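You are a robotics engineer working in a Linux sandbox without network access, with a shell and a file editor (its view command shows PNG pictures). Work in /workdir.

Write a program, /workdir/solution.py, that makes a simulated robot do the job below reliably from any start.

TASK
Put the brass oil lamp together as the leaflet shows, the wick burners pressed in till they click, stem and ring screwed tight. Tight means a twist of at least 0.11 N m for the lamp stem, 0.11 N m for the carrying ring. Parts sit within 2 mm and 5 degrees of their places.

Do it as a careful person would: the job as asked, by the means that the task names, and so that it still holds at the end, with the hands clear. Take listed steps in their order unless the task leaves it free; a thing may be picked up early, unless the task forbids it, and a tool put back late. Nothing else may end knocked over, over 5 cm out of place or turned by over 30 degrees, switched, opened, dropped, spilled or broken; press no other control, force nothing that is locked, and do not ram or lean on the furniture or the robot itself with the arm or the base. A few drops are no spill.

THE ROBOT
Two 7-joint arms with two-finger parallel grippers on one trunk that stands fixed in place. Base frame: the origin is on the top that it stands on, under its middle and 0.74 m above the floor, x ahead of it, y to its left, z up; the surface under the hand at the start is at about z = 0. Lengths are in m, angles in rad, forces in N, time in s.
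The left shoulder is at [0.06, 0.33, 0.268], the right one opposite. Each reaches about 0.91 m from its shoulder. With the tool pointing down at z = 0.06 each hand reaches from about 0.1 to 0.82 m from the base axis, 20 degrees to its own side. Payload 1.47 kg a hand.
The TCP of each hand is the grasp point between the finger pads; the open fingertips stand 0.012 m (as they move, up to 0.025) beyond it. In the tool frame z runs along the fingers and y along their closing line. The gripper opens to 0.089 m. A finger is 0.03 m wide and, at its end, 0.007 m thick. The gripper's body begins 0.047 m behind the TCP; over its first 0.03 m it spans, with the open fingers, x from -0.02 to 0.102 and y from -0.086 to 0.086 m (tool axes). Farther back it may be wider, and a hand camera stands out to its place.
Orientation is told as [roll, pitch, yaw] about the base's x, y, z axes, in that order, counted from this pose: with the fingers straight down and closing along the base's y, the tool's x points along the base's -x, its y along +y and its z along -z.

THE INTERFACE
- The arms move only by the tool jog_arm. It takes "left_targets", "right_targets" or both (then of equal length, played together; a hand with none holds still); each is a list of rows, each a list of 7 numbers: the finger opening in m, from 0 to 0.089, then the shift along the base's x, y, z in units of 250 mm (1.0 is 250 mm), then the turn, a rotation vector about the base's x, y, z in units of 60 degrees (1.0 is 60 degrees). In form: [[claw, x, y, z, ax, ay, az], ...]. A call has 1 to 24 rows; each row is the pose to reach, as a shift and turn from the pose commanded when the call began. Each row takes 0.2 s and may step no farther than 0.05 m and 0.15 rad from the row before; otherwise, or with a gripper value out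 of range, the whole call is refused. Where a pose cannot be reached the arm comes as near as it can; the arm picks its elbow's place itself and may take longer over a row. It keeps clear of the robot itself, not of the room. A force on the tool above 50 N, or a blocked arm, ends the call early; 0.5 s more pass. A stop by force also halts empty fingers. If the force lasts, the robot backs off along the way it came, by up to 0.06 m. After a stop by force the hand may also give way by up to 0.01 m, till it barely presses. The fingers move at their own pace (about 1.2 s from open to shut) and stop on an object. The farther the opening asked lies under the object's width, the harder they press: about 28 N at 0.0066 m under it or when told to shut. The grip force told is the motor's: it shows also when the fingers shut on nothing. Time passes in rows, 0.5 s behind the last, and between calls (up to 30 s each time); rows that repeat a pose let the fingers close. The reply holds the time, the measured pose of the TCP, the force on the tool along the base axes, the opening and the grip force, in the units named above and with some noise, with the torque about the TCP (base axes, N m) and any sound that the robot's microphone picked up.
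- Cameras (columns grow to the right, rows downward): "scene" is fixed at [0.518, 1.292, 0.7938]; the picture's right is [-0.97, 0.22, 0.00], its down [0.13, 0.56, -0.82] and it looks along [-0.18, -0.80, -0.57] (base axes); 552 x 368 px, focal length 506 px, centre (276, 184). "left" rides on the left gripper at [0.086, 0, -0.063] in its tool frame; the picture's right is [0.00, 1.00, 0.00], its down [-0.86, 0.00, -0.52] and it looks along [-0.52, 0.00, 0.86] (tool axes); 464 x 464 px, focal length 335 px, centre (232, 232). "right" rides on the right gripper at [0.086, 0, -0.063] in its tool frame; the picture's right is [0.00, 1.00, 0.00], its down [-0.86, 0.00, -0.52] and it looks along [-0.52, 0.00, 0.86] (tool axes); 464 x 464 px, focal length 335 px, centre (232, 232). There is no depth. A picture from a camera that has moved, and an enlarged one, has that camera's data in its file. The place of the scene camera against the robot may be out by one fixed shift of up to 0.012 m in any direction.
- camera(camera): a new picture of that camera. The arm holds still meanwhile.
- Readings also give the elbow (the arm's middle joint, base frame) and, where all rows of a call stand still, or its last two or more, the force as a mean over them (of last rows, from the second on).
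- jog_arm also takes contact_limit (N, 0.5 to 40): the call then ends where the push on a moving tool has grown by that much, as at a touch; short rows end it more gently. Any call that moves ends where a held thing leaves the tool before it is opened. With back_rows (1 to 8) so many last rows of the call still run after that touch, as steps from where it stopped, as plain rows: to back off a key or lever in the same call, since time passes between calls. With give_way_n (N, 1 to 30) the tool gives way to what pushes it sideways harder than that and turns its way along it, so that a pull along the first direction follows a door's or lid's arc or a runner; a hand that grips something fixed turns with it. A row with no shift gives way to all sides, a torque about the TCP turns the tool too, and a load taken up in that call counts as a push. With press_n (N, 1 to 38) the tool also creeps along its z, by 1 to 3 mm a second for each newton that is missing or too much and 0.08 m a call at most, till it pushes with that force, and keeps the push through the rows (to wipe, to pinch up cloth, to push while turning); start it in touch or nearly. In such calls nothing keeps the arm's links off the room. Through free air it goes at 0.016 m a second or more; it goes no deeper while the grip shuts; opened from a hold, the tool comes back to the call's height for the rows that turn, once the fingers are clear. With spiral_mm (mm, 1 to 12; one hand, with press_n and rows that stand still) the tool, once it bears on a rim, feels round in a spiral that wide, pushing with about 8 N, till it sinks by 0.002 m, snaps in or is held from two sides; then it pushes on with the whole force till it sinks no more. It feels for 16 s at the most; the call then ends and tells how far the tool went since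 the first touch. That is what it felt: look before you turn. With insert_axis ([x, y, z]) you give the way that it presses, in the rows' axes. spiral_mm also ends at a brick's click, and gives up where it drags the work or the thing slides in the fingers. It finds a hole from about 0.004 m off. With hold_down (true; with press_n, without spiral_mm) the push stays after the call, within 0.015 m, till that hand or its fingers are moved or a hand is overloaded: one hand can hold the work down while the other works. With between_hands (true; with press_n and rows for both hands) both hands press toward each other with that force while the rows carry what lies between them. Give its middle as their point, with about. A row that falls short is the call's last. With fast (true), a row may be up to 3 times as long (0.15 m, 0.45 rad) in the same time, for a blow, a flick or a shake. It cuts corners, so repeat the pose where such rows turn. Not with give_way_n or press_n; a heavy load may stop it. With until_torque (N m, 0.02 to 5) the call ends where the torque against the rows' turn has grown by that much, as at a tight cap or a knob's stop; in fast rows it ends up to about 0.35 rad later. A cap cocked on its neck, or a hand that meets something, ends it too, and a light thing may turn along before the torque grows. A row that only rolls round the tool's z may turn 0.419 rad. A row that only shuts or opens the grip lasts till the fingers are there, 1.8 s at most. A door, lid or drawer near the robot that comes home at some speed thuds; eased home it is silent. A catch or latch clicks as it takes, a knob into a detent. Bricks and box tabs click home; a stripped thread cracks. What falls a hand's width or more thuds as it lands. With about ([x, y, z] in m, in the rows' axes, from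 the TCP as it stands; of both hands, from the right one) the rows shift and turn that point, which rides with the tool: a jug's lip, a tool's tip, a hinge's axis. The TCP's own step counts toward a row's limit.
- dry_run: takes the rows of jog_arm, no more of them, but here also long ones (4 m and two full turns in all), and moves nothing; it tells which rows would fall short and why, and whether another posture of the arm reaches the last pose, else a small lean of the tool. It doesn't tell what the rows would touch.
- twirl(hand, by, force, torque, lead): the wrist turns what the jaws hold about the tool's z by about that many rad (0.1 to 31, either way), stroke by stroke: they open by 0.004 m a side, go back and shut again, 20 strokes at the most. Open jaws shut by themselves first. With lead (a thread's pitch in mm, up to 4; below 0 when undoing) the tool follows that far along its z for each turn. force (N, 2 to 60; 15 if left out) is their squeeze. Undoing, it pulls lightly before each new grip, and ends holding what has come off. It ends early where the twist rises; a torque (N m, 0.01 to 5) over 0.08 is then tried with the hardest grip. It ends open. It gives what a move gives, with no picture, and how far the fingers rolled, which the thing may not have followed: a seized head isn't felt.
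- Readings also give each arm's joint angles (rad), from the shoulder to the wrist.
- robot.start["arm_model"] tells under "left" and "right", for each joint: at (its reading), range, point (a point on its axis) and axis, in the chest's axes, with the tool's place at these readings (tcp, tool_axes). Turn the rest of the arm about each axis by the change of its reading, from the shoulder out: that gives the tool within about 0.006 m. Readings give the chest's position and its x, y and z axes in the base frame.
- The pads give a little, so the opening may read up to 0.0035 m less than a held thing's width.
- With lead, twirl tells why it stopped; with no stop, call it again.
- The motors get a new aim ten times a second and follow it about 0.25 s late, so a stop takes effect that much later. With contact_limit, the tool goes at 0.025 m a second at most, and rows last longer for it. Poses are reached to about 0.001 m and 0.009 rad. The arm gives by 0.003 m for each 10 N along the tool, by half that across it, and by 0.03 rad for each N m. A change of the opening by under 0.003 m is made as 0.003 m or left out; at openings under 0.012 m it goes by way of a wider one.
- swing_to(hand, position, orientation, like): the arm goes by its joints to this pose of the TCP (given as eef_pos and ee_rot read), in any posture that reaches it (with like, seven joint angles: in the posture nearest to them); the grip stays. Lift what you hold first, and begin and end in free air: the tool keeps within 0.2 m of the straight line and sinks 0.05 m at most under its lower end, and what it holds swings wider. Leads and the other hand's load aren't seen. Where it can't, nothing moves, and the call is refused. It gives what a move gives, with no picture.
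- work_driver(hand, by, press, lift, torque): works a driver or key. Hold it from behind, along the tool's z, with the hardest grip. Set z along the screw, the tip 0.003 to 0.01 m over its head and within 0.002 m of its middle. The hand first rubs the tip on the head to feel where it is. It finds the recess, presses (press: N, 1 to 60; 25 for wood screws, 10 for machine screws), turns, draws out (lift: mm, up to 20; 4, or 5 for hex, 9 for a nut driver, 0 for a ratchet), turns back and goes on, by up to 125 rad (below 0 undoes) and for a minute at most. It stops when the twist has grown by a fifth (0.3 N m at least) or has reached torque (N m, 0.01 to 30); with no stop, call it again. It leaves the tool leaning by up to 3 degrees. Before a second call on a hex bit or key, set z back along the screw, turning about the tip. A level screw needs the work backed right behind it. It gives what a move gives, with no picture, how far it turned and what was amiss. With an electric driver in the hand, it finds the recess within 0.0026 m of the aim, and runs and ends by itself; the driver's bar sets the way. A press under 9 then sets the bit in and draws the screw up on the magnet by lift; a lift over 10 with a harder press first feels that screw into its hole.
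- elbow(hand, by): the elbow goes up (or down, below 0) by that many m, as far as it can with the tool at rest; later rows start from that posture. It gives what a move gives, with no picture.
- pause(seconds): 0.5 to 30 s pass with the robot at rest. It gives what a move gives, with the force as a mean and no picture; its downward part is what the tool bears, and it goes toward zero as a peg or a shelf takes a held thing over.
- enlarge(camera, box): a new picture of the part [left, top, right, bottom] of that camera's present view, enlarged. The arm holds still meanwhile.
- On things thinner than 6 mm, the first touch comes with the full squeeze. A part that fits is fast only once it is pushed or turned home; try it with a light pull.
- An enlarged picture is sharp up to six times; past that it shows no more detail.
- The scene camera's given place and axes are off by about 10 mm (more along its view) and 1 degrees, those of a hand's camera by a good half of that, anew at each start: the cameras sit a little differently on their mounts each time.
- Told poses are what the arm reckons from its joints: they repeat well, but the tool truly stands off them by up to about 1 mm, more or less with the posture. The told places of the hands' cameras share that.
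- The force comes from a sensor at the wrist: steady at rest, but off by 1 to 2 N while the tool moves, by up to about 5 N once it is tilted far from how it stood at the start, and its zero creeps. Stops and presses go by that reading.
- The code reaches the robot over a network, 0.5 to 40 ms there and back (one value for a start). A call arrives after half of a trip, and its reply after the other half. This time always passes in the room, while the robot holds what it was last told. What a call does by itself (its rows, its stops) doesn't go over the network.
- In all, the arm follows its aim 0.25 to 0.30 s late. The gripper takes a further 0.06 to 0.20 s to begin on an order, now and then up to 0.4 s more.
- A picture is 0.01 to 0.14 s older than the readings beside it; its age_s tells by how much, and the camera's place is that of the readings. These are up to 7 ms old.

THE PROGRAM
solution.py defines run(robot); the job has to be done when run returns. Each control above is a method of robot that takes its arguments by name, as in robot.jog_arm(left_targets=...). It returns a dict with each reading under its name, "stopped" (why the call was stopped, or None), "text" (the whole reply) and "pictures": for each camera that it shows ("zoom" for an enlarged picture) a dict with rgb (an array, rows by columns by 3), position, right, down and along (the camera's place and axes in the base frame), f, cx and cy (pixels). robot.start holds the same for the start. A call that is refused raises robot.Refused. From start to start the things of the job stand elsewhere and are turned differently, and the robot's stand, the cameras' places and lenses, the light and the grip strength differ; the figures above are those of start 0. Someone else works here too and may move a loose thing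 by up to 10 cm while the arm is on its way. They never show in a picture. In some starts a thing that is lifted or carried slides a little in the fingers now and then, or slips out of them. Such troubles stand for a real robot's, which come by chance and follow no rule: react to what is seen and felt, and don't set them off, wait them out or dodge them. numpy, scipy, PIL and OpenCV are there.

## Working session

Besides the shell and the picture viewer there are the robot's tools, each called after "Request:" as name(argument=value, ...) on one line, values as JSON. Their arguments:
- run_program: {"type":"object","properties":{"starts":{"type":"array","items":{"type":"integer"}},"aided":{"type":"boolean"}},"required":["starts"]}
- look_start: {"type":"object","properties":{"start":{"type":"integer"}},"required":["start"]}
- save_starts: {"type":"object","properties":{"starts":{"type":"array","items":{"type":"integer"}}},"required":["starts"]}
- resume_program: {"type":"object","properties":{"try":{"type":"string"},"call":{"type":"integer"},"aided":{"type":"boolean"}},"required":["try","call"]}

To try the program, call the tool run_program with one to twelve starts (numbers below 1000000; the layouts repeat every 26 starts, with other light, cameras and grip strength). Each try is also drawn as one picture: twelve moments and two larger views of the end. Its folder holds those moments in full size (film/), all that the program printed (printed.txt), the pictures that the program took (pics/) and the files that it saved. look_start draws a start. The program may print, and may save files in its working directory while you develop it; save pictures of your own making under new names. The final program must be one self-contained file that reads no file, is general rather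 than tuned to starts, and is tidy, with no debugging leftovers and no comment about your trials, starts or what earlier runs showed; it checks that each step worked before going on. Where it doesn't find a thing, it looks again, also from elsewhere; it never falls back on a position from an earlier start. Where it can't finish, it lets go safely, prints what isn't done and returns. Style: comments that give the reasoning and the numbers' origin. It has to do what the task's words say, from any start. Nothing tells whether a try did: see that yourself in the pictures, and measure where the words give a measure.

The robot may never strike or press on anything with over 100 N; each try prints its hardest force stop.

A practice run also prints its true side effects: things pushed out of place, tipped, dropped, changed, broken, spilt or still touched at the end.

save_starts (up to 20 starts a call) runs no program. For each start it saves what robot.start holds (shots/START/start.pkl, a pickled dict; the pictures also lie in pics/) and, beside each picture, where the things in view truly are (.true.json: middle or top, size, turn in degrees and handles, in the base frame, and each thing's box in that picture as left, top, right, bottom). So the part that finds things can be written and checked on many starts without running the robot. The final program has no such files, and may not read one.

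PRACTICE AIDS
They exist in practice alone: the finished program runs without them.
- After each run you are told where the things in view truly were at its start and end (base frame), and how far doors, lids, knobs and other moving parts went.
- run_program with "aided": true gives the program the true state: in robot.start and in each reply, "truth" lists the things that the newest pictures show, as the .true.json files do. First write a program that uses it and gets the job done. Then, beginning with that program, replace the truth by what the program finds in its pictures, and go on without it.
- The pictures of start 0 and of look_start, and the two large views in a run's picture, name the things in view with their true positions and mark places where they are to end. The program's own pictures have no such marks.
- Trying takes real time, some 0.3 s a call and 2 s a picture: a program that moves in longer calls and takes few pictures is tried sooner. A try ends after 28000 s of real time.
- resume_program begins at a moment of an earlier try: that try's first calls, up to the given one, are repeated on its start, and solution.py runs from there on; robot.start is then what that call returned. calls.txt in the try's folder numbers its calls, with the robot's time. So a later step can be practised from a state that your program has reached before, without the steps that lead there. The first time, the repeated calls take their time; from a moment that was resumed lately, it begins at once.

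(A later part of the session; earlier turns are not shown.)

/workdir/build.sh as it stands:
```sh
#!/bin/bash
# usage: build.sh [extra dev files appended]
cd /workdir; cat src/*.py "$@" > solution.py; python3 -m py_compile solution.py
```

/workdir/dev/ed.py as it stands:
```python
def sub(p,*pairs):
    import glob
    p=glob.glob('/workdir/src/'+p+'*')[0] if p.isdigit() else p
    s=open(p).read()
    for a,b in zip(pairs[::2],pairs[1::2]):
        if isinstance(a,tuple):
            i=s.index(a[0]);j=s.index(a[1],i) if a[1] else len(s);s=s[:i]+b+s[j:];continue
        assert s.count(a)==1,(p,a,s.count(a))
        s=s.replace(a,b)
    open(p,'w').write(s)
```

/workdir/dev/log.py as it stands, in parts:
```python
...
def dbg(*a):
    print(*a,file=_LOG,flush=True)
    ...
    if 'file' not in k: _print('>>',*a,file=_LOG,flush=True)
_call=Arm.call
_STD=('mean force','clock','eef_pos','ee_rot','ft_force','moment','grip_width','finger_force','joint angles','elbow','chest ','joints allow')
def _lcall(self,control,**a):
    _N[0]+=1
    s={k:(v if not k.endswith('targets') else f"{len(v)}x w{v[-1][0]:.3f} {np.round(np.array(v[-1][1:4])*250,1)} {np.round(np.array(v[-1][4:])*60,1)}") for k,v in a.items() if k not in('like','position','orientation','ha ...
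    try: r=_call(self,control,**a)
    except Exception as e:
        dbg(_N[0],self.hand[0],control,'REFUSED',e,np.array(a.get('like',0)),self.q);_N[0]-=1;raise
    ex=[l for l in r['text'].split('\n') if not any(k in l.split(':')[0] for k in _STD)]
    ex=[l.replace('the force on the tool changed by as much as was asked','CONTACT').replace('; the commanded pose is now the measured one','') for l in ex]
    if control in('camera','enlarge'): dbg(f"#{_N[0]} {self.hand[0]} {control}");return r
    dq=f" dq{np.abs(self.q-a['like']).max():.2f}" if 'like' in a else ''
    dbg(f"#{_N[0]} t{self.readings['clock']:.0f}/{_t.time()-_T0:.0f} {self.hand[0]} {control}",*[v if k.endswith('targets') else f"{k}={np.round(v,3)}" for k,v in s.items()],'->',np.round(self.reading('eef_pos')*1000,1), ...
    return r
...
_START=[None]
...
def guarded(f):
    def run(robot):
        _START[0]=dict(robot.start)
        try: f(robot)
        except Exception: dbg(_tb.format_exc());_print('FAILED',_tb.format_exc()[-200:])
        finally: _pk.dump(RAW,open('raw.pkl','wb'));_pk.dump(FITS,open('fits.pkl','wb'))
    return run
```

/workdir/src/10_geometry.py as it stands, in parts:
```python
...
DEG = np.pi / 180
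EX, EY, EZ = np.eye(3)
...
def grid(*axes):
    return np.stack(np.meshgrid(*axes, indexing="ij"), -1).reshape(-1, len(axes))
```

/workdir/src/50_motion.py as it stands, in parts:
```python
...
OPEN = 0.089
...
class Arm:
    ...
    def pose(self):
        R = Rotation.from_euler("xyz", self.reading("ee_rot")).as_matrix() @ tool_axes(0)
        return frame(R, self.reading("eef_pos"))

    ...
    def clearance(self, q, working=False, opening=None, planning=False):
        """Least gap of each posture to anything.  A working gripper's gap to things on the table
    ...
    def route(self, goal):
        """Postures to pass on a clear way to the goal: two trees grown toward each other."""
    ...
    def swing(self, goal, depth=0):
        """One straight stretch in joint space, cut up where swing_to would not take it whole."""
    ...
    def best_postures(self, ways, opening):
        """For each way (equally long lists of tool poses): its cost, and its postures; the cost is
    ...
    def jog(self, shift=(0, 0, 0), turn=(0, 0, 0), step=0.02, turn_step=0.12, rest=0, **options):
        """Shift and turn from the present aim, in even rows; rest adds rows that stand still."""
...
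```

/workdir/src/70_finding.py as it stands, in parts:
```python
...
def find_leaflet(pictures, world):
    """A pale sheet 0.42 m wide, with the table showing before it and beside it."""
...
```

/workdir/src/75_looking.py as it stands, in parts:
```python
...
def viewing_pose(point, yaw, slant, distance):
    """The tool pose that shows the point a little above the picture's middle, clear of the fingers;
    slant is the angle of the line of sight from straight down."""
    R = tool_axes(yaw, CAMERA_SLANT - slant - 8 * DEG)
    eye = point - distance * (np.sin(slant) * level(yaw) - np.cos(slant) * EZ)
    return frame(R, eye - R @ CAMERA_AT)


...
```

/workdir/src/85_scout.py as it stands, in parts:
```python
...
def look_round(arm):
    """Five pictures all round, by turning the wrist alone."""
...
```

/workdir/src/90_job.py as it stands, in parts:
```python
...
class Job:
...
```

Request:
run_program(starts=[2,5,6,11,12,14,15,16])

```text
start 2: the program ran to its end; ended at 1466 s after 862 calls; force stops 0; side effects: none; picture: runs/023_start2/film.png
truly, at the start (base frame, m): lamp foot middle [0.282, -0.065, 0.026], turned -83.0 degrees; glazed bead middle [0.281, 0.096, 0.026], turned -109.0 degrees; oil font middle [0.425, -0.359, 0.025], turned 90.0 degrees; font lid middle [0.296, 0.293, 0.015], turned 102.0 degrees; light shield middle [0.117, 0.156, 0.02], turned 67.0 degrees; lamp stem middle [0.31, 0.185, 0.113], turned -90.0 degrees; wick burner middle [0.444, -0.109, 0.007], turned 64.0 degrees; wick burner middle [0.156, -0.105, 0.007], turned 84.0 degrees; carrying ring middle [0.318, -0.328, 0.022], turned 115.0 degrees; leaflet middle [0.617, -0.172, 0.133], turned -90.0 degrees
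truly, at the end (base frame, m): lamp foot middle [0.279, -0.076, 0.026], turned -82.0 degrees; glazed bead middle [0.279, -0.075, 0.102], turned -6.0 degrees; oil font middle [0.285, -0.063, 0.143], turned 154.0 degrees; font lid middle [0.279, -0.076, 0.177], turned 84.0 degrees; light shield middle [0.272, -0.066, 0.216], turned 34.0 degrees; lamp stem middle [0.279, -0.076, 0.143], turned -117.0 degrees; wick burner middle [0.31, -0.121, 0.162], turned -54.0 degrees; wick burner middle [0.303, -0.026, 0.162], turned 148.0 degrees; wick burner middle [0.224, -0.079, 0.162], turned -160.0 degrees; carrying ring middle [0.279, -0.076, 0.265], turned -165.0 degrees
stem: the lamp stem is not screwed down
lid: the font lid does not sit right
ring: the carrying ring is not on its place
ring: the lamp is not where it was
ring: there is no place to look from
ring: the lamp is not where it was
ring: there is no place to look from
ring: the left arm was stopped: stopped (right hand): the held thing left the tool; the commanded pose is now the measured one
ring: the lamp is not where it was
ring: there is no place to look from
Stopped, because there is no place to look from.  Not mounted: ring.

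start 5: the program ran to its end; ended at 941 s after 484 calls; force stops 0; side effects: none; picture: runs/023_start5/film.png
truly, at the start (base frame, m): lamp foot middle [0.24, 0.185, 0.026], turned -95.0 degrees; glazed bead middle [0.269, 0.599, 0.016], turned 131.0 degrees; oil font middle [0.13, -0.14, 0.025], turned 95.0 degrees; font lid middle [0.398, 0.408, 0.015], turned -124.0 degrees; light shield middle [0.096, 0.135, 0.02], turned 174.0 degrees; lamp stem middle [0.26, 0.485, 0.113], turned -90.0 degrees; wick burner middle [0.109, 0.075, 0.007], turned 121.0 degrees; wick burner middle [0.347, 0.156, 0.007], turned 178.0 degrees; wick burner middle [0.379, -0.184, 0.007], turned 2.0 degrees; carrying ring middle [0.273, -0.076, 0.022], turned 70.0 degrees; leaflet middle [0.487, 0.098, 0.133], turned -90.0 degrees
truly, at the end (base frame, m): lamp foot middle [0.24, 0.185, 0.026], turned -95.0 degrees; oil font middle [0.243, 0.172, 0.143], turned 14.0 degrees; font lid middle [0.398, 0.408, 0.015], turned -124.0 degrees; light shield middle [0.096, 0.135, 0.02], turned 174.0 degrees; wick burner middle [0.109, 0.075, 0.007], turned 121.0 degrees; wick burner middle [0.347, 0.156, 0.007], turned 178.0 degrees; wick burner middle [0.279, 0.224, 0.161], turned 65.0 degrees; carrying ring middle [0.273, -0.076, 0.022], turned 70.0 degrees
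burner 2: there is no way to take the wick burner
burner 2: there is no way to take the wick burner
burner 2: there is no way to take the wick burner
burner 2: there is no way to take the wick burner
burner 2: there is no way to take the wick burner
burner 2: there is no way to take the wick burner
burner 2: there is no way to take the wick burner
burner 2: there is no way to take the wick burner
Stopped, because there is no way to take the wick burner.  Not mounted: shield, lid, ring, burner 2, burner 3.

start 6: the program ran to its end; ended at 633 s after 397 calls; force stops 0; side effects: none; picture: runs/023_start6/film.png
truly, at the start (base frame, m): lamp foot middle [0.242, 0.317, 0.026], turned -120.0 degrees; glazed bead middle [0.485, 0.179, 0.016], turned 31.0 degrees; oil font middle [0.293, -0.007, 0.025], turned 32.0 degrees; font lid middle [0.282, 0.448, 0.015], turned -41.0 degrees; light shield middle [0.667, 0.389, 0.02], turned 75.0 degrees; lamp stem middle [0.562, 0.407, 0.113], turned -135.0 degrees; wick burner middle [0.402, 0.229, 0.007], turned -85.0 degrees; wick burner middle [0.149, -0.161, 0.007], turned -42.0 degrees; wick burner middle [0.069, 0.142, 0.007], turned 7.0 degrees; carrying ring middle [0.244, 0.084, 0.022], turned 64.0 degrees; leaflet middle [0.59, 0.007, 0.133], turned -136.0 degrees
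truly, at the end (base frame, m): lamp foot middle [0.243, 0.318, 0.026], turned -124.0 degrees; glazed bead middle [0.243, 0.318, 0.102], turned 103.0 degrees; oil font middle [0.25, 0.307, 0.143], turned 30.0 degrees; light shield middle [0.667, 0.389, 0.02], turned 75.0 degrees; lamp stem middle [0.243, 0.318, 0.143], turned -162.0 degrees; wick burner middle [0.402, 0.229, 0.007], turned -85.0 degrees; wick burner middle [0.15, -0.161, 0.007], turned 48.0 degrees; wick burner middle [0.069, 0.142, 0.007], turned 7.0 degrees; carrying ring middle [0.244, 0.084, 0.022], turned 64.0 degrees
font: the oil font did not go in
burner 1: there is no place to look from
burner 1: there is no place to look from
burner 1: there is no place to look from
burner 1: there is no place to look from
burner 1: there is no place to look from
burner 1: there is no place to look from
burner 1: there is no place to look from
burner 1: there is no place to look from
Stopped, because there is no place to look from.  Not mounted: shield, lid, ring, burner 1, burner 2, burner 3.

start 11: the program ran to its end; ended at 784 s after 438 calls; force stops 6, the hardest at 242 N; side effects: none; picture: runs/023_start11/film.png
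truly, at the start (base frame, m): lamp foot middle [0.352, 0.239, 0.026], turned -65.0 degrees; glazed bead middle [0.243, 0.389, 0.016], turned 162.0 degrees; oil font middle [0.093, -0.102, 0.025], turned -56.0 degrees; font lid middle [0.458, 0.142, 0.015], turned 21.0 degrees; light shield middle [0.544, 0.259, 0.02], turned 140.0 degrees; lamp stem middle [0.562, 0.407, 0.113], turned -135.0 degrees; wick burner middle [0.349, 0.049, 0.007], turned -10.0 degrees; wick burner middle [0.386, 0.101, 0.007], turned 7.0 degrees; carrying ring middle [0.203, 0.217, 0.006], turned 119.0 degrees; leaflet middle [0.623, 0.066, 0.133], turned -142.0 degrees
truly, at the end (base frame, m): lamp foot middle [0.352, 0.239, 0.026], turned -65.0 degrees; glazed bead middle [0.352, 0.239, 0.102], turned -119.0 degrees; oil font middle [0.348, 0.225, 0.143], turned -15.0 degrees; font lid middle [0.458, 0.142, 0.015], turned 21.0 degrees; light shield middle [0.544, 0.259, 0.02], turned 140.0 degrees; lamp stem middle [0.352, 0.239, 0.143], turned -158.0 degrees; wick burner middle [0.349, 0.049, 0.007], turned -10.0 degrees; wick burner middle [0.387, 0.104, 0.007], turned 97.0 degrees; wick burner middle [0.033, 0.151, 0.007], turned 6.0 degrees; carrying ring middle [0.203, 0.217, 0.006], turned 119.0 degrees
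font: the right arm was stopped: stopped (right hand): the force on the tool passed its limit at 242 N (the readings are from after the stop); the commanded pose is now the measured one
burner 1: the right arm was stopped: stopped (right hand): the force on the tool passed its limit at 153 N (the readings are from after the stop); the commanded pose is now the measured one
burner 1: the right arm was stopped: stopped (right hand): the force on the tool passed its limit at 58 N (the readings are from after the stop); the commanded pose is now the measured one
burner 1: the right arm was stopped: stopped (right hand): the force on the tool passed its limit at 62 N (the readings are from after the stop); the commanded pose is now the measured one
burner 1: the right arm was stopped: stopped (right hand): the force on the tool passed its limit at 50 N (the readings are from after the stop); the commanded pose is now the measured one
burner 1: the right arm was stopped: stopped (right hand): the force on the tool passed its limit at 113 N (the readings are from after the stop); the commanded pose is now the measured one
burner 1: the wick burner is not as expected
burner 1: the wick burner is not as expected
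burner 1: the wick burner is not as expected
Stopped, because the wick burner is not as expected.  Not mounted: shield, lid, ring, burner 1, burner 2, burner 3.

start 12: the program ran to its end; ended at 2622 s after 1361 calls; force stops 0; side effects: none; picture: runs/023_start12/film.png
truly, at the start (base frame, m): lamp foot middle [0.426, 0.176, 0.026], turned -25.0 degrees; glazed bead middle [0.443, 0.497, 0.016], turned -46.0 degrees; oil font middle [0.1, -0.108, 0.025], turned -50.0 degrees; font lid middle [0.291, 0.32, 0.015], turned 85.0 degrees; light shield middle [0.249, 0.421, 0.02], turned 109.0 degrees; lamp stem middle [0.562, 0.407, 0.113], turned -135.0 degrees; wick burner middle [0.27, 0.149, 0.007], turned 5.0 degrees; wick burner middle [0.356, 0.016, 0.007], turned 162.0 degrees; carrying ring middle [0.154, 0.086, 0.022], turned 27.0 degrees; leaflet middle [0.553, -0.006, 0.133], turned -135.0 degrees
truly, at the end (base frame, m): lamp foot middle [0.426, 0.176, 0.026], turned -25.0 degrees; glazed bead middle [0.426, 0.176, 0.102], turned 166.0 degrees; oil font middle [0.412, 0.179, 0.143], turned -102.0 degrees; font lid middle [0.291, 0.32, 0.015], turned 85.0 degrees; light shield middle [0.249, 0.421, 0.02], turned 109.0 degrees; lamp stem middle [0.426, 0.176, 0.143], turned -161.0 degrees; wick burner middle [0.442, 0.123, 0.161], turned -161.0 degrees; wick burner middle [0.372, 0.187, 0.162], turned -170.0 degrees; carrying ring middle [0.154, 0.086, 0.022], turned 27.0 degrees
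stem: the right arm was stopped: stopped (right hand): the arm was blocked (upper arm on something outside); the commanded pose is now the measured one
stem: the right arm was stopped: stopped (right hand): the arm was blocked (hand on something outside); the commanded pose is now the measured one
font: the oil font is no longer where it was
burner 3: the wick burner was not found
burner 3: the wick burner is no longer where it was
burner 3: the wick burner was not found
burner 3: the wick burner was not found
burner 3: the wick burner was not found
burner 3: the wick burner was not found
burner 3: the wick burner was not found
burner 3: the wick burner was not found
Stopped, because the wick burner was not found.  Not mounted: shield, lid, ring, burner 3.

start 14: the program ran to its end; ended at 754 s after 421 calls; force stops 2, the hardest at 69 N; side effects: lamp burner is still touched; picture: runs/023_start14/film.png
truly, at the start (base frame, m): lamp foot middle [0.367, 0.252, 0.026], turned -143.0 degrees; glazed bead middle [0.504, 0.561, 0.016], turned -169.0 degrees; oil font middle [0.312, 0.025, 0.025], turned -47.0 degrees; font lid middle [0.43, 0.468, 0.015], turned 156.0 degrees; light shield middle [0.666, 0.531, 0.02], turned -96.0 degrees; lamp stem middle [0.562, 0.407, 0.113], turned -135.0 degrees; wick burner middle [0.245, -0.103, 0.007], turned -139.0 degrees; wick burner middle [0.237, 0.239, 0.007], turned -28.0 degrees; wick burner middle [0.064, 0.109, 0.007], turned -125.0 degrees; carrying ring middle [0.139, 0.192, 0.006], turned -62.0 degrees; leaflet middle [0.611, 0.013, 0.133], turned -135.0 degrees
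truly, at the end (base frame, m): lamp foot middle [0.366, 0.25, 0.026], turned -145.0 degrees; oil font middle [0.353, 0.254, 0.143], turned -104.0 degrees; font lid middle [0.43, 0.468, 0.015], turned 156.0 degrees; light shield middle [0.666, 0.531, 0.02], turned -96.0 degrees; lamp stem middle [0.366, 0.25, 0.143], turned -155.0 degrees; wick burner middle [0.313, 0.264, 0.161], turned -84.0 degrees; wick burner middle [-0.097, -0.555, 0.388], turned 99.0 degrees; wick burner middle [0.064, 0.109, 0.007], turned -125.0 degrees; carrying ring middle [0.139, 0.192, 0.006], turned -62.0 degrees
burner 1: the right arm was stopped: stopped (right hand): the force on the tool passed its limit at 69 N (the readings are from after the stop); the commanded pose is now the measured one
burner 1: the right arm was stopped: stopped (right hand): the arm was blocked; the commanded pose is now the measured one
burner 2: no hand gets there
burner 2: no hand gets there
burner 2: no hand gets there
burner 2: no hand gets there
burner 2: no hand gets there
burner 2: no hand gets there
burner 2: no hand gets there
burner 2: no hand gets there
Stopped, because no hand gets there.  Not mounted: shield, lid, ring, burner 2, burner 3.

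start 15: the program ran to its end; ended at 870 s after 511 calls; force stops 0; side effects: none; picture: runs/023_start15/film.png
truly, at the start (base frame, m): lamp foot middle [0.283, 0.195, 0.026], turned -9.0 degrees; glazed bead middle [0.276, 0.379, 0.026], turned -96.0 degrees; oil font middle [0.348, 0.008, 0.041], turned -160.0 degrees; font lid middle [0.105, 0.184, 0.015], turned -25.0 degrees; light shield middle [0.496, 0.487, 0.02], turned -51.0 degrees; wick burner middle [0.331, -0.248, 0.007], turned 48.0 degrees; wick burner middle [0.165, 0.039, 0.007], turned -150.0 degrees; wick burner middle [0.163, -0.116, 0.007], turned -104.0 degrees; carrying ring middle [0.413, -0.109, 0.006], turned 55.0 degrees; leaflet middle [0.577, 0.163, 0.133], turned -98.0 degrees
truly, at the end (base frame, m): lamp foot middle [0.284, 0.196, 0.026], turned -11.0 degrees; glazed bead middle [0.284, 0.196, 0.102], turned 143.0 degrees; oil font middle [0.274, 0.206, 0.143], turned -135.0 degrees; light shield middle [0.496, 0.487, 0.02], turned -51.0 degrees; lamp stem middle [0.284, 0.196, 0.143], turned -135.0 degrees; wick burner middle [0.331, -0.248, 0.007], turned 48.0 degrees; wick burner middle [0.27, 0.143, 0.161], turned -176.0 degrees; wick burner middle [0.161, -0.116, 0.007], turned 166.0 degrees; carrying ring middle [0.413, -0.109, 0.006], turned 55.0 degrees
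bead: the right arm was stopped: stopped (left hand): the arm was blocked; the commanded pose is now the measured one
bead: the glazed bead is not as expected
bead: there is no place to look from
burner 1: the left arm refused swing_to: it found no way there; nothing moved
burner 2: there is no place to look from
burner 2: there is no place to look from
burner 2: there is no place to look from
burner 2: there is no place to look from
burner 2: there is no place to look from
burner 2: there is no place to look from
burner 2: there is no place to look from
burner 2: there is no place to look from
Stopped, because there is no place to look from.  Not mounted: shield, lid, ring, burner 2, burner 3.

start 16: the program ran to its end; ended at 1360 s after 646 calls; force stops 0; side effects: none; picture: runs/023_start16/film.png
truly, at the start (base frame, m): lamp foot middle [0.19, -0.176, 0.026], turned -141.0 degrees; glazed bead middle [0.181, 0.106, 0.016], turned 47.0 degrees; oil font middle [0.392, -0.408, 0.026], turned 9.0 degrees; font lid middle [0.16, -0.014, 0.015], turned 47.0 degrees; light shield middle [0.37, 0.141, 0.02], turned 94.0 degrees; lamp stem middle [0.31, 0.085, 0.113], turned -90.0 degrees; wick burner middle [0.352, -0.245, 0.007], turned 174.0 degrees; wick burner middle [0.416, -0.315, 0.007], turned 180.0 degrees; leaflet middle [0.576, -0.196, 0.133], turned -91.0 degrees
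truly, at the end (base frame, m): lamp foot middle [0.19, -0.176, 0.026], turned -141.0 degrees; glazed bead middle [0.19, -0.176, 0.102], turned -27.0 degrees; oil font middle [0.178, -0.169, 0.143], turned -118.0 degrees; font lid middle [0.19, -0.176, 0.177], turned 52.0 degrees; light shield middle [0.18, -0.182, 0.216], turned 122.0 degrees; lamp stem middle [0.19, -0.176, 0.143], turned -69.0 degrees; wick burner middle [0.237, -0.147, 0.162], turned 101.0 degrees; wick burner middle [0.142, -0.15, 0.162], turned 61.0 degrees; wick burner middle [0.192, -0.231, 0.162], turned -2.0 degrees; carrying ring middle [0.192, -0.397, 0.006], turned 175.0 degrees
burner 2: the wick burner is not as expected
ring: there is no way to take the carrying ring
ring: there is no way to take the carrying ring
ring: there is no way to take the carrying ring
ring: there is no way to take the carrying ring
ring: there is no way to take the carrying ring
ring: there is no way to take the carrying ring
ring: there is no way to take the carrying ring
ring: there is no way to take the carrying ring
Stopped, because there is no way to take the carrying ring.  Not mounted: ring.
```

```bash
cd /workdir; for s in 11 12 14 15; do echo == $s; grep -n -B4 "passed its limit\|was blocked" runs/023_start$s/log.txt | grep -v "^.*>>" | sed 's/; the commanded.*//; s/(the readings.*//' | cut -c1-200 | head -24; done
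```

```text
== 11
286-#252 t426/548 l jog_arm 2x w0.072 [0. 0. 0.] [0. 0. 0.] -> [448.  306.7 236.3] F [-1.3  0.3 -0.4] M [-0.04 -0.11  0.09] w72.5/0N
287-#253 t429/550 r swing_to -> [  5.9  50.5 623.8] F [0.2 0.2 0.6] M [ 0.   -0.03  0.17] w88.8/0N dq0.05
288-#254 t431/551 r swing_to -> [ 326.5 -118.3  618.7] F [ 0.2 -0.1  0.2] M [0.07 0.04 0.  ] w88.8/0N dq0.04
289-#255 t434/554 r swing_to -> [ 219.4 -285.8  736.5] F [0.  0.6 0.2] M [-0.02  0.    0.05] w88.8/0N dq1.58
290:#256 t436/555 r swing_to -> [ 233.8 -443.2  649. ] F [0.3 0.1 0. ] M [-0.04  0.04  0.04] w88.8/0N dq0.49 stops so far: 1, the hardest at 242 N stopped (right hand): the force on the tool passed it
--
362-#314 l enlarge
363-#315 t547/696 r swing_to -> [ 120.2 -468.6  571.6] F [-0.7  0.1  0.1] M [ 0.   -0.1   0.02] w88.8/0N dq0.00 stops so far: 1, the hardest at 242 N
364-#316 t548/697 r swing_to -> [  70.  -209.   652.2] F [-0.5  0.   0.4] M [ 0.05 -0.02 -0.03] w88.8/0N dq0.00 stops so far: 1, the hardest at 242 N
365-#317 t550/700 r swing_to -> [ 215.1 -318.1  775.7] F [-0.4 -0.2 -0.1] M [ 0.09 -0.06 -0.03] w88.8/0N dq0.03 stops so far: 1, the hardest at 242 N
366:#318 t552/701 r swing_to -> [ 278.7 -241.6  756.6] F [-5.8  0.  -0.3] M [ 0.06 -0.53 -0.51] w88.8/0N dq1.27 stops so far: 2, the hardest at 242 N stopped (right hand): the force on the tool passed
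--
369-CHECKPOINT freed 319
370-#320 t555/706 l swing_to -> [398.  273.3 220.6] F [ 0.  -1.6 -0.7] M [-0.06 -0.04  0.08] w14.0/23N dq0.06 stops so far: 2, the hardest at 242 N
371-#321 t556/707 l jog_arm 1x w0.004 [  0.5   0.3 -17.2] [ 0.1  0.2 -0. ] contact_limit=6 -> [399.2 273.3 204.4] F [-0.2 -1.7 -0.1] M [ 0.01 -0.02  0.08] w14.0/23N stops so far: 2, the hardest at 242
372-#322 l enlarge
373:#323 t558/710 r swing_to -> [ 283.7 -231.3  759.8] F [-0.5  0.8  0. ] M [-0.02 -0.05 -0.11] w88.8/0N dq1.28 stops so far: 3, the hardest at 242 N stopped (right hand): the force on the tool passed
375-#324 t559/712 l jog_arm 4x w0.004 [ 0.  0. 40.] [0. 0. 0.] -> [398.7 272.9 244.9] F [-0.2 -1.6 -0.8] M [-0.07 -0.04  0.09] w14.0/23N stops so far: 3, the hardest at 242 N
376-CHECKPOINT freed 324
377:#325 t561/714 r swing_to -> [ 288.  -218.8  772.3] F [-6.2 -2.5  2. ] M [ 0.19 -0.39 -0.14] w88.8/0N dq0.98 stops so far: 4, the hardest at 242 N stopped (right hand): the force on the tool passed
379-CHECKPOINT freed 325
380-#326 t563/718 l swing_to -> [398.6 273.1 221.1] F [ 0.  -1.2 -0.9] M [-0.08 -0.05  0.06] w14.0/23N dq0.05 stops so far: 4, the hardest at 242 N
381-#327 t564/719 l jog_arm 1x w0.004 [ -0.1   0.5 -17.7] [ 0. -0.  0.] contact_limit=6 -> [398.9 273.9 203.5] F [-0.2 -1.6 -0.7] M [-0.06 -0.04  0.1 ] w14.0/23N stops so far: 4, the hardest at 242 N
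382-#328 l enlarge
== 12
260-  :: measure [426.2 175.6  39.9] lean0.3 yaw141.5 lamp [426.2 175.8   0. ] lean0.0 yaw5.0 [2s]
261-  :: inspect -0.1 mm high [2s]
262-240 r swing_to REFUSED the right arm refused swing_to: it found no way there; nothing moved [ 1.1353 -1.8872  0.3496  2.9483  0.2611  0.2861 -0.701 ] [ 0.955  0.215  0.646  1.918 -1.004  1.29  -1.
263-#240 t453/579 r swing_to -> [115.2  64.5 433. ] F [-0.7 -0.4  2.3] M [-0.16  0.18 -0.01] w88.8/0N dq0.01
264:#241 t457/581 r swing_to -> [ 23.2 -69.6 631. ] F [-1.9 -2.1  3.3] M [-0.55  0.25 -0.21] w88.8/0N dq1.32 the right upper arm leant on something, up to 90 N hardest press of base, trunk or arm so f
--
270-#245 t466/590 r swing_to -> [-385.5 -144.1  650.5] F [-2.  -2.   1.9] M [-0.29 -0.05 -0.44] w88.8/0N dq0.04 hardest press of base, trunk or arm so far: 87 N stops so far: 1
271-#246 t467/591 r swing_to -> [-529.6  -60.7  238.7] F [-0.3 -0.7  1.7] M [-0.15 -0.06 -0.06] w88.8/0N dq0.05 hardest press of base, trunk or arm so far: 87 N stops so far: 1
272-#247 t469/592 r swing_to -> [-253.4  -30.7  498. ] F [-1.2 -0.6  2.8] M [-0.34  0.11 -0.1 ] w88.8/0N dq0.69 hardest press of base, trunk or arm so far: 87 N stops so far: 1
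273-#248 t474/596 r swing_to -> [ -93.8 -279.5  542.9] F [-1.1 -0.9  2.6] M [-0.32  0.04 -0.12] w88.8/0N dq2.74 hardest press of base, trunk or arm so far: 87 N stops so far: 1
274:#249 t476/597 r swing_to -> [ -51.9 -498.4  413. ] F [-1.3 -0.7  1. ] M [-0.03 -0.19 -0.19] w88.8/0N dq0.58 the right wrist leant on something, up to 27 N hardest press of base, trunk or arm so fa
== 14
303-  :: plan_transfer burner 1 c3.0 l w14 pitch -0>-90 roll -0 [12. 21.] [9s]
304-#257 t458/591 l jog_arm 2x w0.028 [0. 0. 0.] [0. 0. 0.] -> [319.2 364.9 279.2] F [-1.9 -0.1  0.8] M [ 0.03 -0.16  0.19] w27.7/0N
305-#258 t461/593 r swing_to -> [  98.9 -210.1  553.6] F [0.7 0.7 0.3] M [-0.07  0.07 -0.02] w65.1/0N dq2.42
306-#259 t464/595 r swing_to -> [ 244.7 -408.4  481.1] F [-0.8  0.2  0. ] M [-0.02 -0.14  0.04] w65.1/0N dq0.08
307:#260 t465/597 r swing_to -> [ 195.7 -484.4  465.7] F [-1.7 -1.1  0.5] M [ 0.17 -0.21  0.08] w65.1/0N dq1.37 stops so far: 1, the hardest at 69 N stopped (right hand): the force on the tool passed 
--
329-#278 t502/646 l swing_to -> [297.  111.5 228.6] F [1.6 0.3 1.4] M [-0.13  0.13  0.05] w14.0/26N dq0.01 stops so far: 1, the hardest at 69 N
330-#279 t503/648 l swing_to -> [301.7 243.8 220.7] F [1.3 0.1 3.4] M [-0.38  0.13  0.  ] w14.0/26N dq0.09 stops so far: 1, the hardest at 69 N
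331-#280 t504/649 l jog_arm 1x w0.004 [ -0.4   0.7 -18.2] [-0.  -0.   0.4] contact_limit=6 -> [301.9 244.7 201.9] F [1.6 0.6 3.9] M [-0.44  0.17 -0.01] w14.0/26N stops so far: 1, the hardest at 69 N
332-#281 l enlarge
333:#282 t506/652 r swing_to -> [ 272.5 -373.4  484.1] F [-0.8  0.1  0.3] M [ 0.   -0.14  0.02] w65.1/0N dq1.44 the right wrist leant on something, up to 293 N stops so far: 2, the hardest at 69 N sto
335-#283 t507/654 l jog_arm 2x w0.004 [ 0.  0. 20.] [0. 0. 0.] -> [301.9 245.2 221.9] F [1.6 0.7 3.6] M [-0.4   0.15 -0.02] w14.0/26N stops so far: 2, the hardest at 69 N
336:#284 t510/656 r jog_arm 10x w0.065 [  6.2  27.9 106.2] [0. 0. 0.] -> [ 275.  -352.3  568.2] F [-0.9  0.3  0.6] M [-0.03 -0.15  0.03] w65.1/0N stops so far: 3, the hardest at 69 N stopped in row 10
== 15
260-  :: first_good F10 lamp stem q1.00 [1. 1.] [284.4 195.4  40. ] lean0.0 yaw-144.5 moved [ 0.4 -0.  -0.3] [-0. -0.  0.] [0s]
261-  :: first_good F11 glazed bead q0.71 [0.78 0.64] [296.4 212.9 256.9] lean6.9 yaw86.7 moved [13.9 19.8 -1.7] [ 4.6 -3.  11.2] [1s]
262-237 r swing_to REFUSED the right arm refused swing_to: it found no way there; nothing moved [ 1.6628 -1.4425  0.4561  2.0527  0.0092  1.3276 -0.7168] [ 1.618 -0.824 -0.005  2.56  -0.724  0.899 -2.
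263-#237 t386/513 r swing_to -> [ 21.4 -55.5 554.8] F [ 0.8 -3.1 -1.1] M [0.38 0.02 0.24] w88.8/0N dq2.36
264:#238 t388/515 r swing_to -> [-106.   -79.2  827.2] F [-4.6 -6.   1.2] M [-0.39  0.27 -0.38] w88.8/0N dq0.58 stops so far: 1 stopped (left hand): the arm was blocked
```

View /workdir/runs/023_start11/film.png

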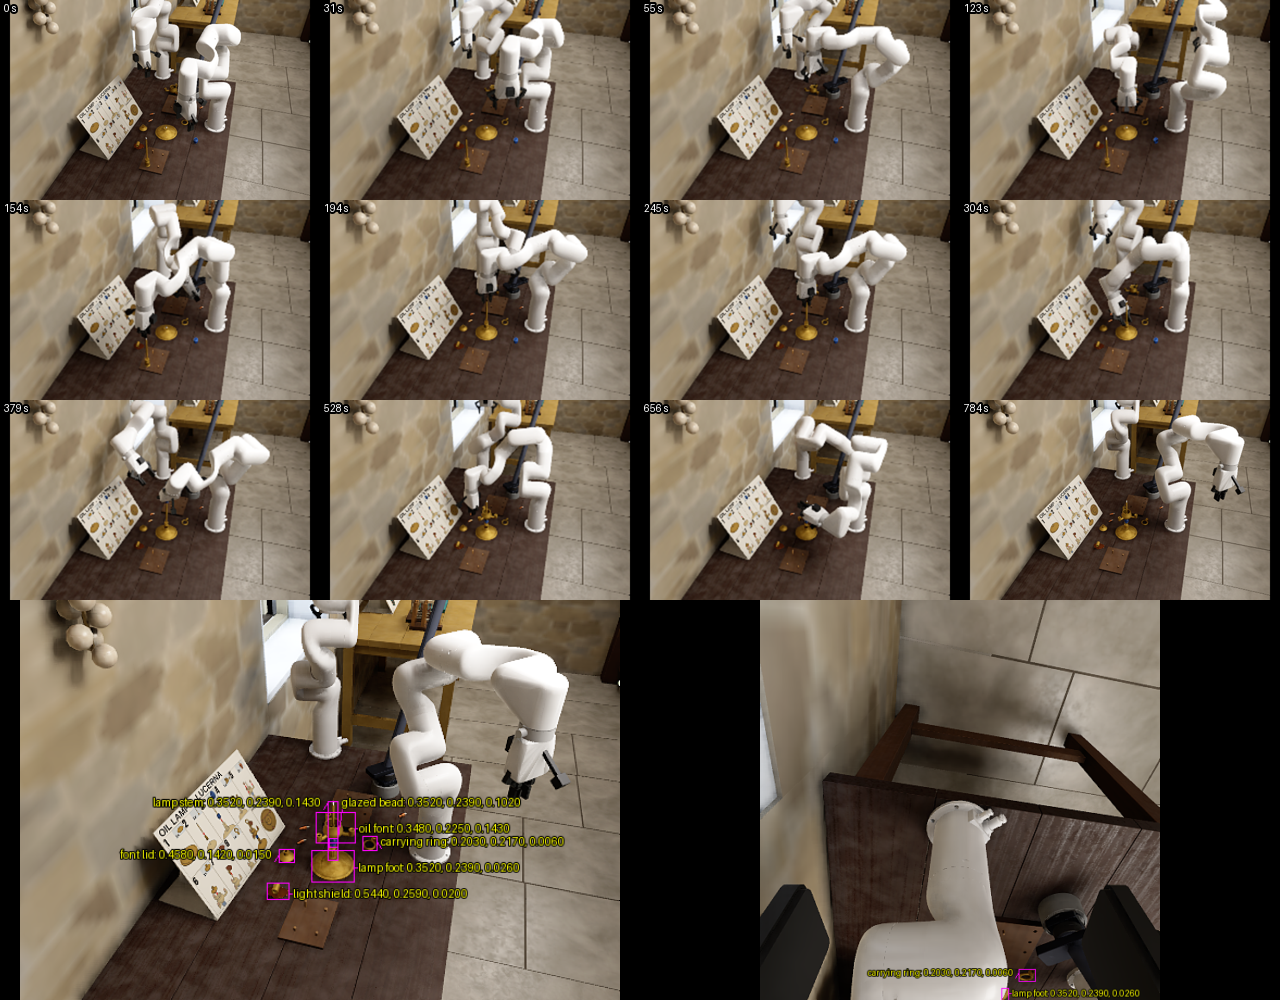

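```bash
cd /workdir && ls runs/023_start11; sed -n 253,257p runs/023_start11/calls.txt | cut -c1-600; for r in runs/023*; do echo $r $(grep -c swing_to $r/log.txt) $(grep -c "REFUSED" $r/log.txt) $(grep -o "dq[0-9.]*" $r/log.txt | awk '{v=substr($0,3)+0; if(v>0.15)printf "%s ",v}'); done
```

```text
calls.txt
film
film.png
fits.pkl
log.txt
pics
printed.txt
raw.pkl
solution.py
state_191.pkl
state_247.pkl
state_256.pkl
state_294.pkl
state_319.pkl
state_324.pkl
state_325.pkl
state_330.pkl
state_332.pkl
state_343.pkl
state_412.pkl
state_425.pkl
state_70.pkl
253 429.1 s swing_to
254 431.2 s swing_to
255 434.3 s swing_to
256 435.8 s swing_to
257 439.2 s swing_to
runs/023_start11 159 0 0.42 1.58 0.49 1.27 1.28 0.98 1.23 1.13 0.16
runs/023_start12 651 9 1.1 1.32 0.69 2.74 0.58 0.49 0.19 0.45 2.59 1.89 0.68 0.22 1.25 0.27 0.47 2.97 1.04 1.04 0.24 0.89 0.86 1.45 0.87 1.45 0.5 0.44 0.86 1.45 0.87 1.45 0.86 1.45 0.86 1.45
runs/023_start14 134 0 0.69 0.69 0.68 2.42 1.37 1.44 1.25 0.68 0.53
runs/023_start15 184 12 0.19 0.43 0.16 2.23 0.98 2.36 0.58 0.69 0.52 2.21 1 2.37 0.27 2.21 1.02 0.63 0.3 0.43 0.46 2.89 2.7 0.68 0.43 2.08 2.88 0.18 3.24
runs/023_start16 222 6 0.54 0.52 0.45 2.4 2.55 0.23 3.45 0.71 1.56 1.78 0.69 0.59 0.7 0.23 0.69 1.23 0.32 0.69 0.3
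runs/023_start2 239 4 3.11 1.41 1.41 1.06 0.69 1.12 0.24 0.69 0.24 0.23 2.54 0.68 2.54 0.23 0.24 0.69 0.55 0.98 1.23 0.23 0.34 0.28
runs/023_start5 179 0 0.7 0.73 0.22 1.5 0.22 0.32 3.76 0.21 0.31 0.19 0.18 0.31 0.19
runs/023_start6 94 0 0.69 0.71 1.32 0.69 0.69
```

```bash
cd /workdir && python3 - <<'E'
exec(open('dev/ed.py').read())
sub('dev/log.py',"    try: r=_call(self,control,**a)\n    except Exception as e:\n","    q0=self.q;c0=self.readings['clock']\n    try:\n        r=_call(self,control,**a)\n        if control in('swing_to','jog_arm','elbow'): SW.append(dict(n=_N[0],control=control,hand=self.hand,q0=q0,like=np.array(a.get('like',0)),q1=self.q,oq=self.other.q,w=self.width,dt=self.readings['clock']-c0,stopped=r['stopped']))\n    except Exception as e:\n        SW.append(dict(n=_N[0],control=control,hand=self.hand,q0=q0,like=np.array(a.get('like',0)),q1=None,oq=self.other.q,w=self.width,why=str(e)))\n",
"_call=Arm.call\n","_call=Arm.call;SW=[]\n","finally: _pk","finally: _pk.dump((_START[0]['arm_model'],_START[0]['chest position'],SW),open('swings.pkl','wb'));_pk")
E
cat > dev/e6.py <<'E'
@guarded
def run(robot):
    job=Job(robot);rng=np.random.default_rng(int(abs(robot.start['left_eef_pos'][0])*1e5))
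    for arm in job.arms: arm.jog((0.42 - arm.pose[2, 3]) * EZ, step=0.03)
    pictures = [p for arm in job.arms for p in look_round(arm)]
    find_leaflet(pictures, job.world)
    job.world.furniture=np.vstack([job.world.furniture,grid(np.arange(0.2,0.7,0.03),np.arange(-0.2,0.6,0.03),[0.21])])
    t0=_t.time()
    while _t.time()-t0<420:
        arm=job.arms[rng.integers(2)]
        p=np.array([rng.uniform(0.05,0.5),rng.uniform(-0.4,0.5),rng.uniform(0.1,0.3)])
        T=viewing_pose(p,rng.uniform(0,6.28),rng.uniform(5,75)*DEG,0.3)
        c,q=arm.best_postures([[T]],OPEN)
        if not np.isfinite(c[0]) or arm.clearance(q[0,0])[0]<0.025: continue
        try:
            for w in arm.route(q[0,0]):
                arm.swing(w)
                if np.abs(arm.q-w).max()>0.2: break
        except Trouble as e: dbg(e)
E
./build.sh dev/log.py dev/e6.py
```

```text
(no output)
```

Request:
run_program(starts=[2,15,16,23], aided=true)

```text
start 2: the program ran to its end; ended at 707 s after 280 calls; force stops 0; side effects: none; picture: runs/024_start2/film.png
truly, at the start (base frame, m): lamp foot middle [0.282, -0.065, 0.026], turned -83.0 degrees; glazed bead middle [0.281, 0.096, 0.026], turned -109.0 degrees; oil font middle [0.425, -0.359, 0.025], turned 90.0 degrees; font lid middle [0.296, 0.293, 0.015], turned 102.0 degrees; light shield middle [0.117, 0.156, 0.02], turned 67.0 degrees; lamp stem middle [0.31, 0.185, 0.113], turned -90.0 degrees; wick burner middle [0.444, -0.109, 0.007], turned 64.0 degrees; wick burner middle [0.156, -0.105, 0.007], turned 84.0 degrees; carrying ring middle [0.318, -0.328, 0.022], turned 115.0 degrees; leaflet middle [0.617, -0.172, 0.133], turned -90.0 degrees
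truly, at the end (base frame, m): lamp foot middle [0.282, -0.065, 0.026], turned -83.0 degrees; glazed bead middle [0.281, 0.096, 0.026], turned -109.0 degrees; oil font middle [0.425, -0.359, 0.025], turned 90.0 degrees; font lid middle [0.296, 0.293, 0.015], turned 102.0 degrees; light shield middle [0.117, 0.156, 0.02], turned 67.0 degrees; lamp stem middle [0.31, 0.185, 0.113], turned -90.0 degrees; wick burner middle [0.444, -0.109, 0.007], turned 64.0 degrees; wick burner middle [0.218, -0.504, 0.007], turned -130.0 degrees; wick burner middle [0.156, -0.105, 0.007], turned 84.0 degrees; carrying ring middle [0.318, -0.328, 0.022], turned 115.0 degrees

start 15: the program ran to its end; ended at 711 s after 271 calls; force stops 0; side effects: none; picture: runs/024_start15/film.png
truly, at the start (base frame, m): lamp foot middle [0.283, 0.195, 0.026], turned -9.0 degrees; glazed bead middle [0.276, 0.379, 0.026], turned -96.0 degrees; oil font middle [0.348, 0.008, 0.041], turned -160.0 degrees; font lid middle [0.105, 0.184, 0.015], turned -25.0 degrees; light shield middle [0.496, 0.487, 0.02], turned -51.0 degrees; wick burner middle [0.331, -0.248, 0.007], turned 48.0 degrees; wick burner middle [0.165, 0.039, 0.007], turned -150.0 degrees; wick burner middle [0.163, -0.116, 0.007], turned -104.0 degrees; carrying ring middle [0.413, -0.109, 0.006], turned 55.0 degrees; leaflet middle [0.577, 0.163, 0.133], turned -98.0 degrees
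truly, at the end (base frame, m): lamp foot middle [0.283, 0.195, 0.026], turned -9.0 degrees; glazed bead middle [0.276, 0.379, 0.026], turned -96.0 degrees; oil font middle [0.348, 0.008, 0.041], turned -160.0 degrees; font lid middle [0.105, 0.184, 0.015], turned -25.0 degrees; light shield middle [0.496, 0.487, 0.02], turned -51.0 degrees; lamp stem middle [0.31, 0.485, 0.113], turned -90.0 degrees; wick burner middle [0.331, -0.248, 0.007], turned 48.0 degrees; wick burner middle [0.165, 0.039, 0.007], turned -150.0 degrees; wick burner middle [0.163, -0.116, 0.007], turned -104.0 degrees; carrying ring middle [0.413, -0.109, 0.006], turned 55.0 degrees

start 16: the program ran to its end; ended at 704 s after 281 calls; force stops 0; side effects: none; picture: runs/024_start16/film.png
truly, at the start (base frame, m): lamp foot middle [0.19, -0.176, 0.026], turned -141.0 degrees; glazed bead middle [0.181, 0.106, 0.016], turned 47.0 degrees; oil font middle [0.392, -0.408, 0.026], turned 9.0 degrees; font lid middle [0.16, -0.014, 0.015], turned 47.0 degrees; light shield middle [0.37, 0.141, 0.02], turned 94.0 degrees; lamp stem middle [0.31, 0.085, 0.113], turned -90.0 degrees; wick burner middle [0.352, -0.245, 0.007], turned 174.0 degrees; wick burner middle [0.416, -0.315, 0.007], turned 180.0 degrees; leaflet middle [0.576, -0.196, 0.133], turned -91.0 degrees
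truly, at the end (base frame, m): lamp foot middle [0.19, -0.176, 0.026], turned -141.0 degrees; glazed bead middle [0.181, 0.106, 0.016], turned 47.0 degrees; oil font middle [0.392, -0.408, 0.026], turned 9.0 degrees; font lid middle [0.16, -0.014, 0.015], turned 47.0 degrees; light shield middle [0.37, 0.141, 0.02], turned 94.0 degrees; lamp stem middle [0.31, 0.085, 0.113], turned -90.0 degrees; wick burner middle [0.352, -0.245, 0.007], turned 174.0 degrees; wick burner middle [0.188, -0.614, 0.007], turned 102.0 degrees; wick burner middle [0.416, -0.315, 0.007], turned 180.0 degrees; carrying ring middle [0.192, -0.397, 0.006], turned 175.0 degrees; leaflet middle [0.576, -0.196, 0.133], turned -91.0 degrees

start 23: the program ran to its end; ended at 710 s after 271 calls; force stops 0; side effects: none; picture: runs/024_start23/film.png
truly, at the start (base frame, m): lamp foot middle [0.386, 0.149, 0.026], turned 76.0 degrees; glazed bead middle [0.263, 0.272, 0.016], turned -81.0 degrees; oil font middle [0.316, -0.045, 0.041], turned 91.0 degrees; font lid middle [0.174, 0.182, 0.015], turned -72.0 degrees; light shield middle [0.399, 0.289, 0.02], turned -117.0 degrees; lamp stem middle [0.31, 0.485, 0.113], turned -90.0 degrees; wick burner middle [0.178, 0.078, 0.007], turned 55.0 degrees; wick burner middle [0.444, 0.029, 0.007], turned 58.0 degrees; wick burner middle [0.124, -0.091, 0.007], turned -102.0 degrees; carrying ring middle [0.417, -0.082, 0.006], turned -13.0 degrees; leaflet middle [0.601, 0.223, 0.133], turned -94.0 degrees
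truly, at the end (base frame, m): lamp foot middle [0.386, 0.149, 0.026], turned 76.0 degrees; glazed bead middle [0.263, 0.272, 0.016], turned -81.0 degrees; oil font middle [0.316, -0.045, 0.041], turned 91.0 degrees; font lid middle [0.174, 0.182, 0.015], turned -72.0 degrees; light shield middle [0.399, 0.289, 0.02], turned -117.0 degrees; lamp stem middle [0.31, 0.485, 0.113], turned -90.0 degrees; wick burner middle [0.178, 0.078, 0.007], turned 55.0 degrees; wick burner middle [0.444, 0.029, 0.007], turned 58.0 degrees; wick burner middle [0.124, -0.091, 0.007], turned -102.0 degrees; carrying ring middle [0.417, -0.082, 0.006], turned -13.0 degrees; leaflet middle [0.601, 0.223, 0.133], turned -94.0 degrees
```

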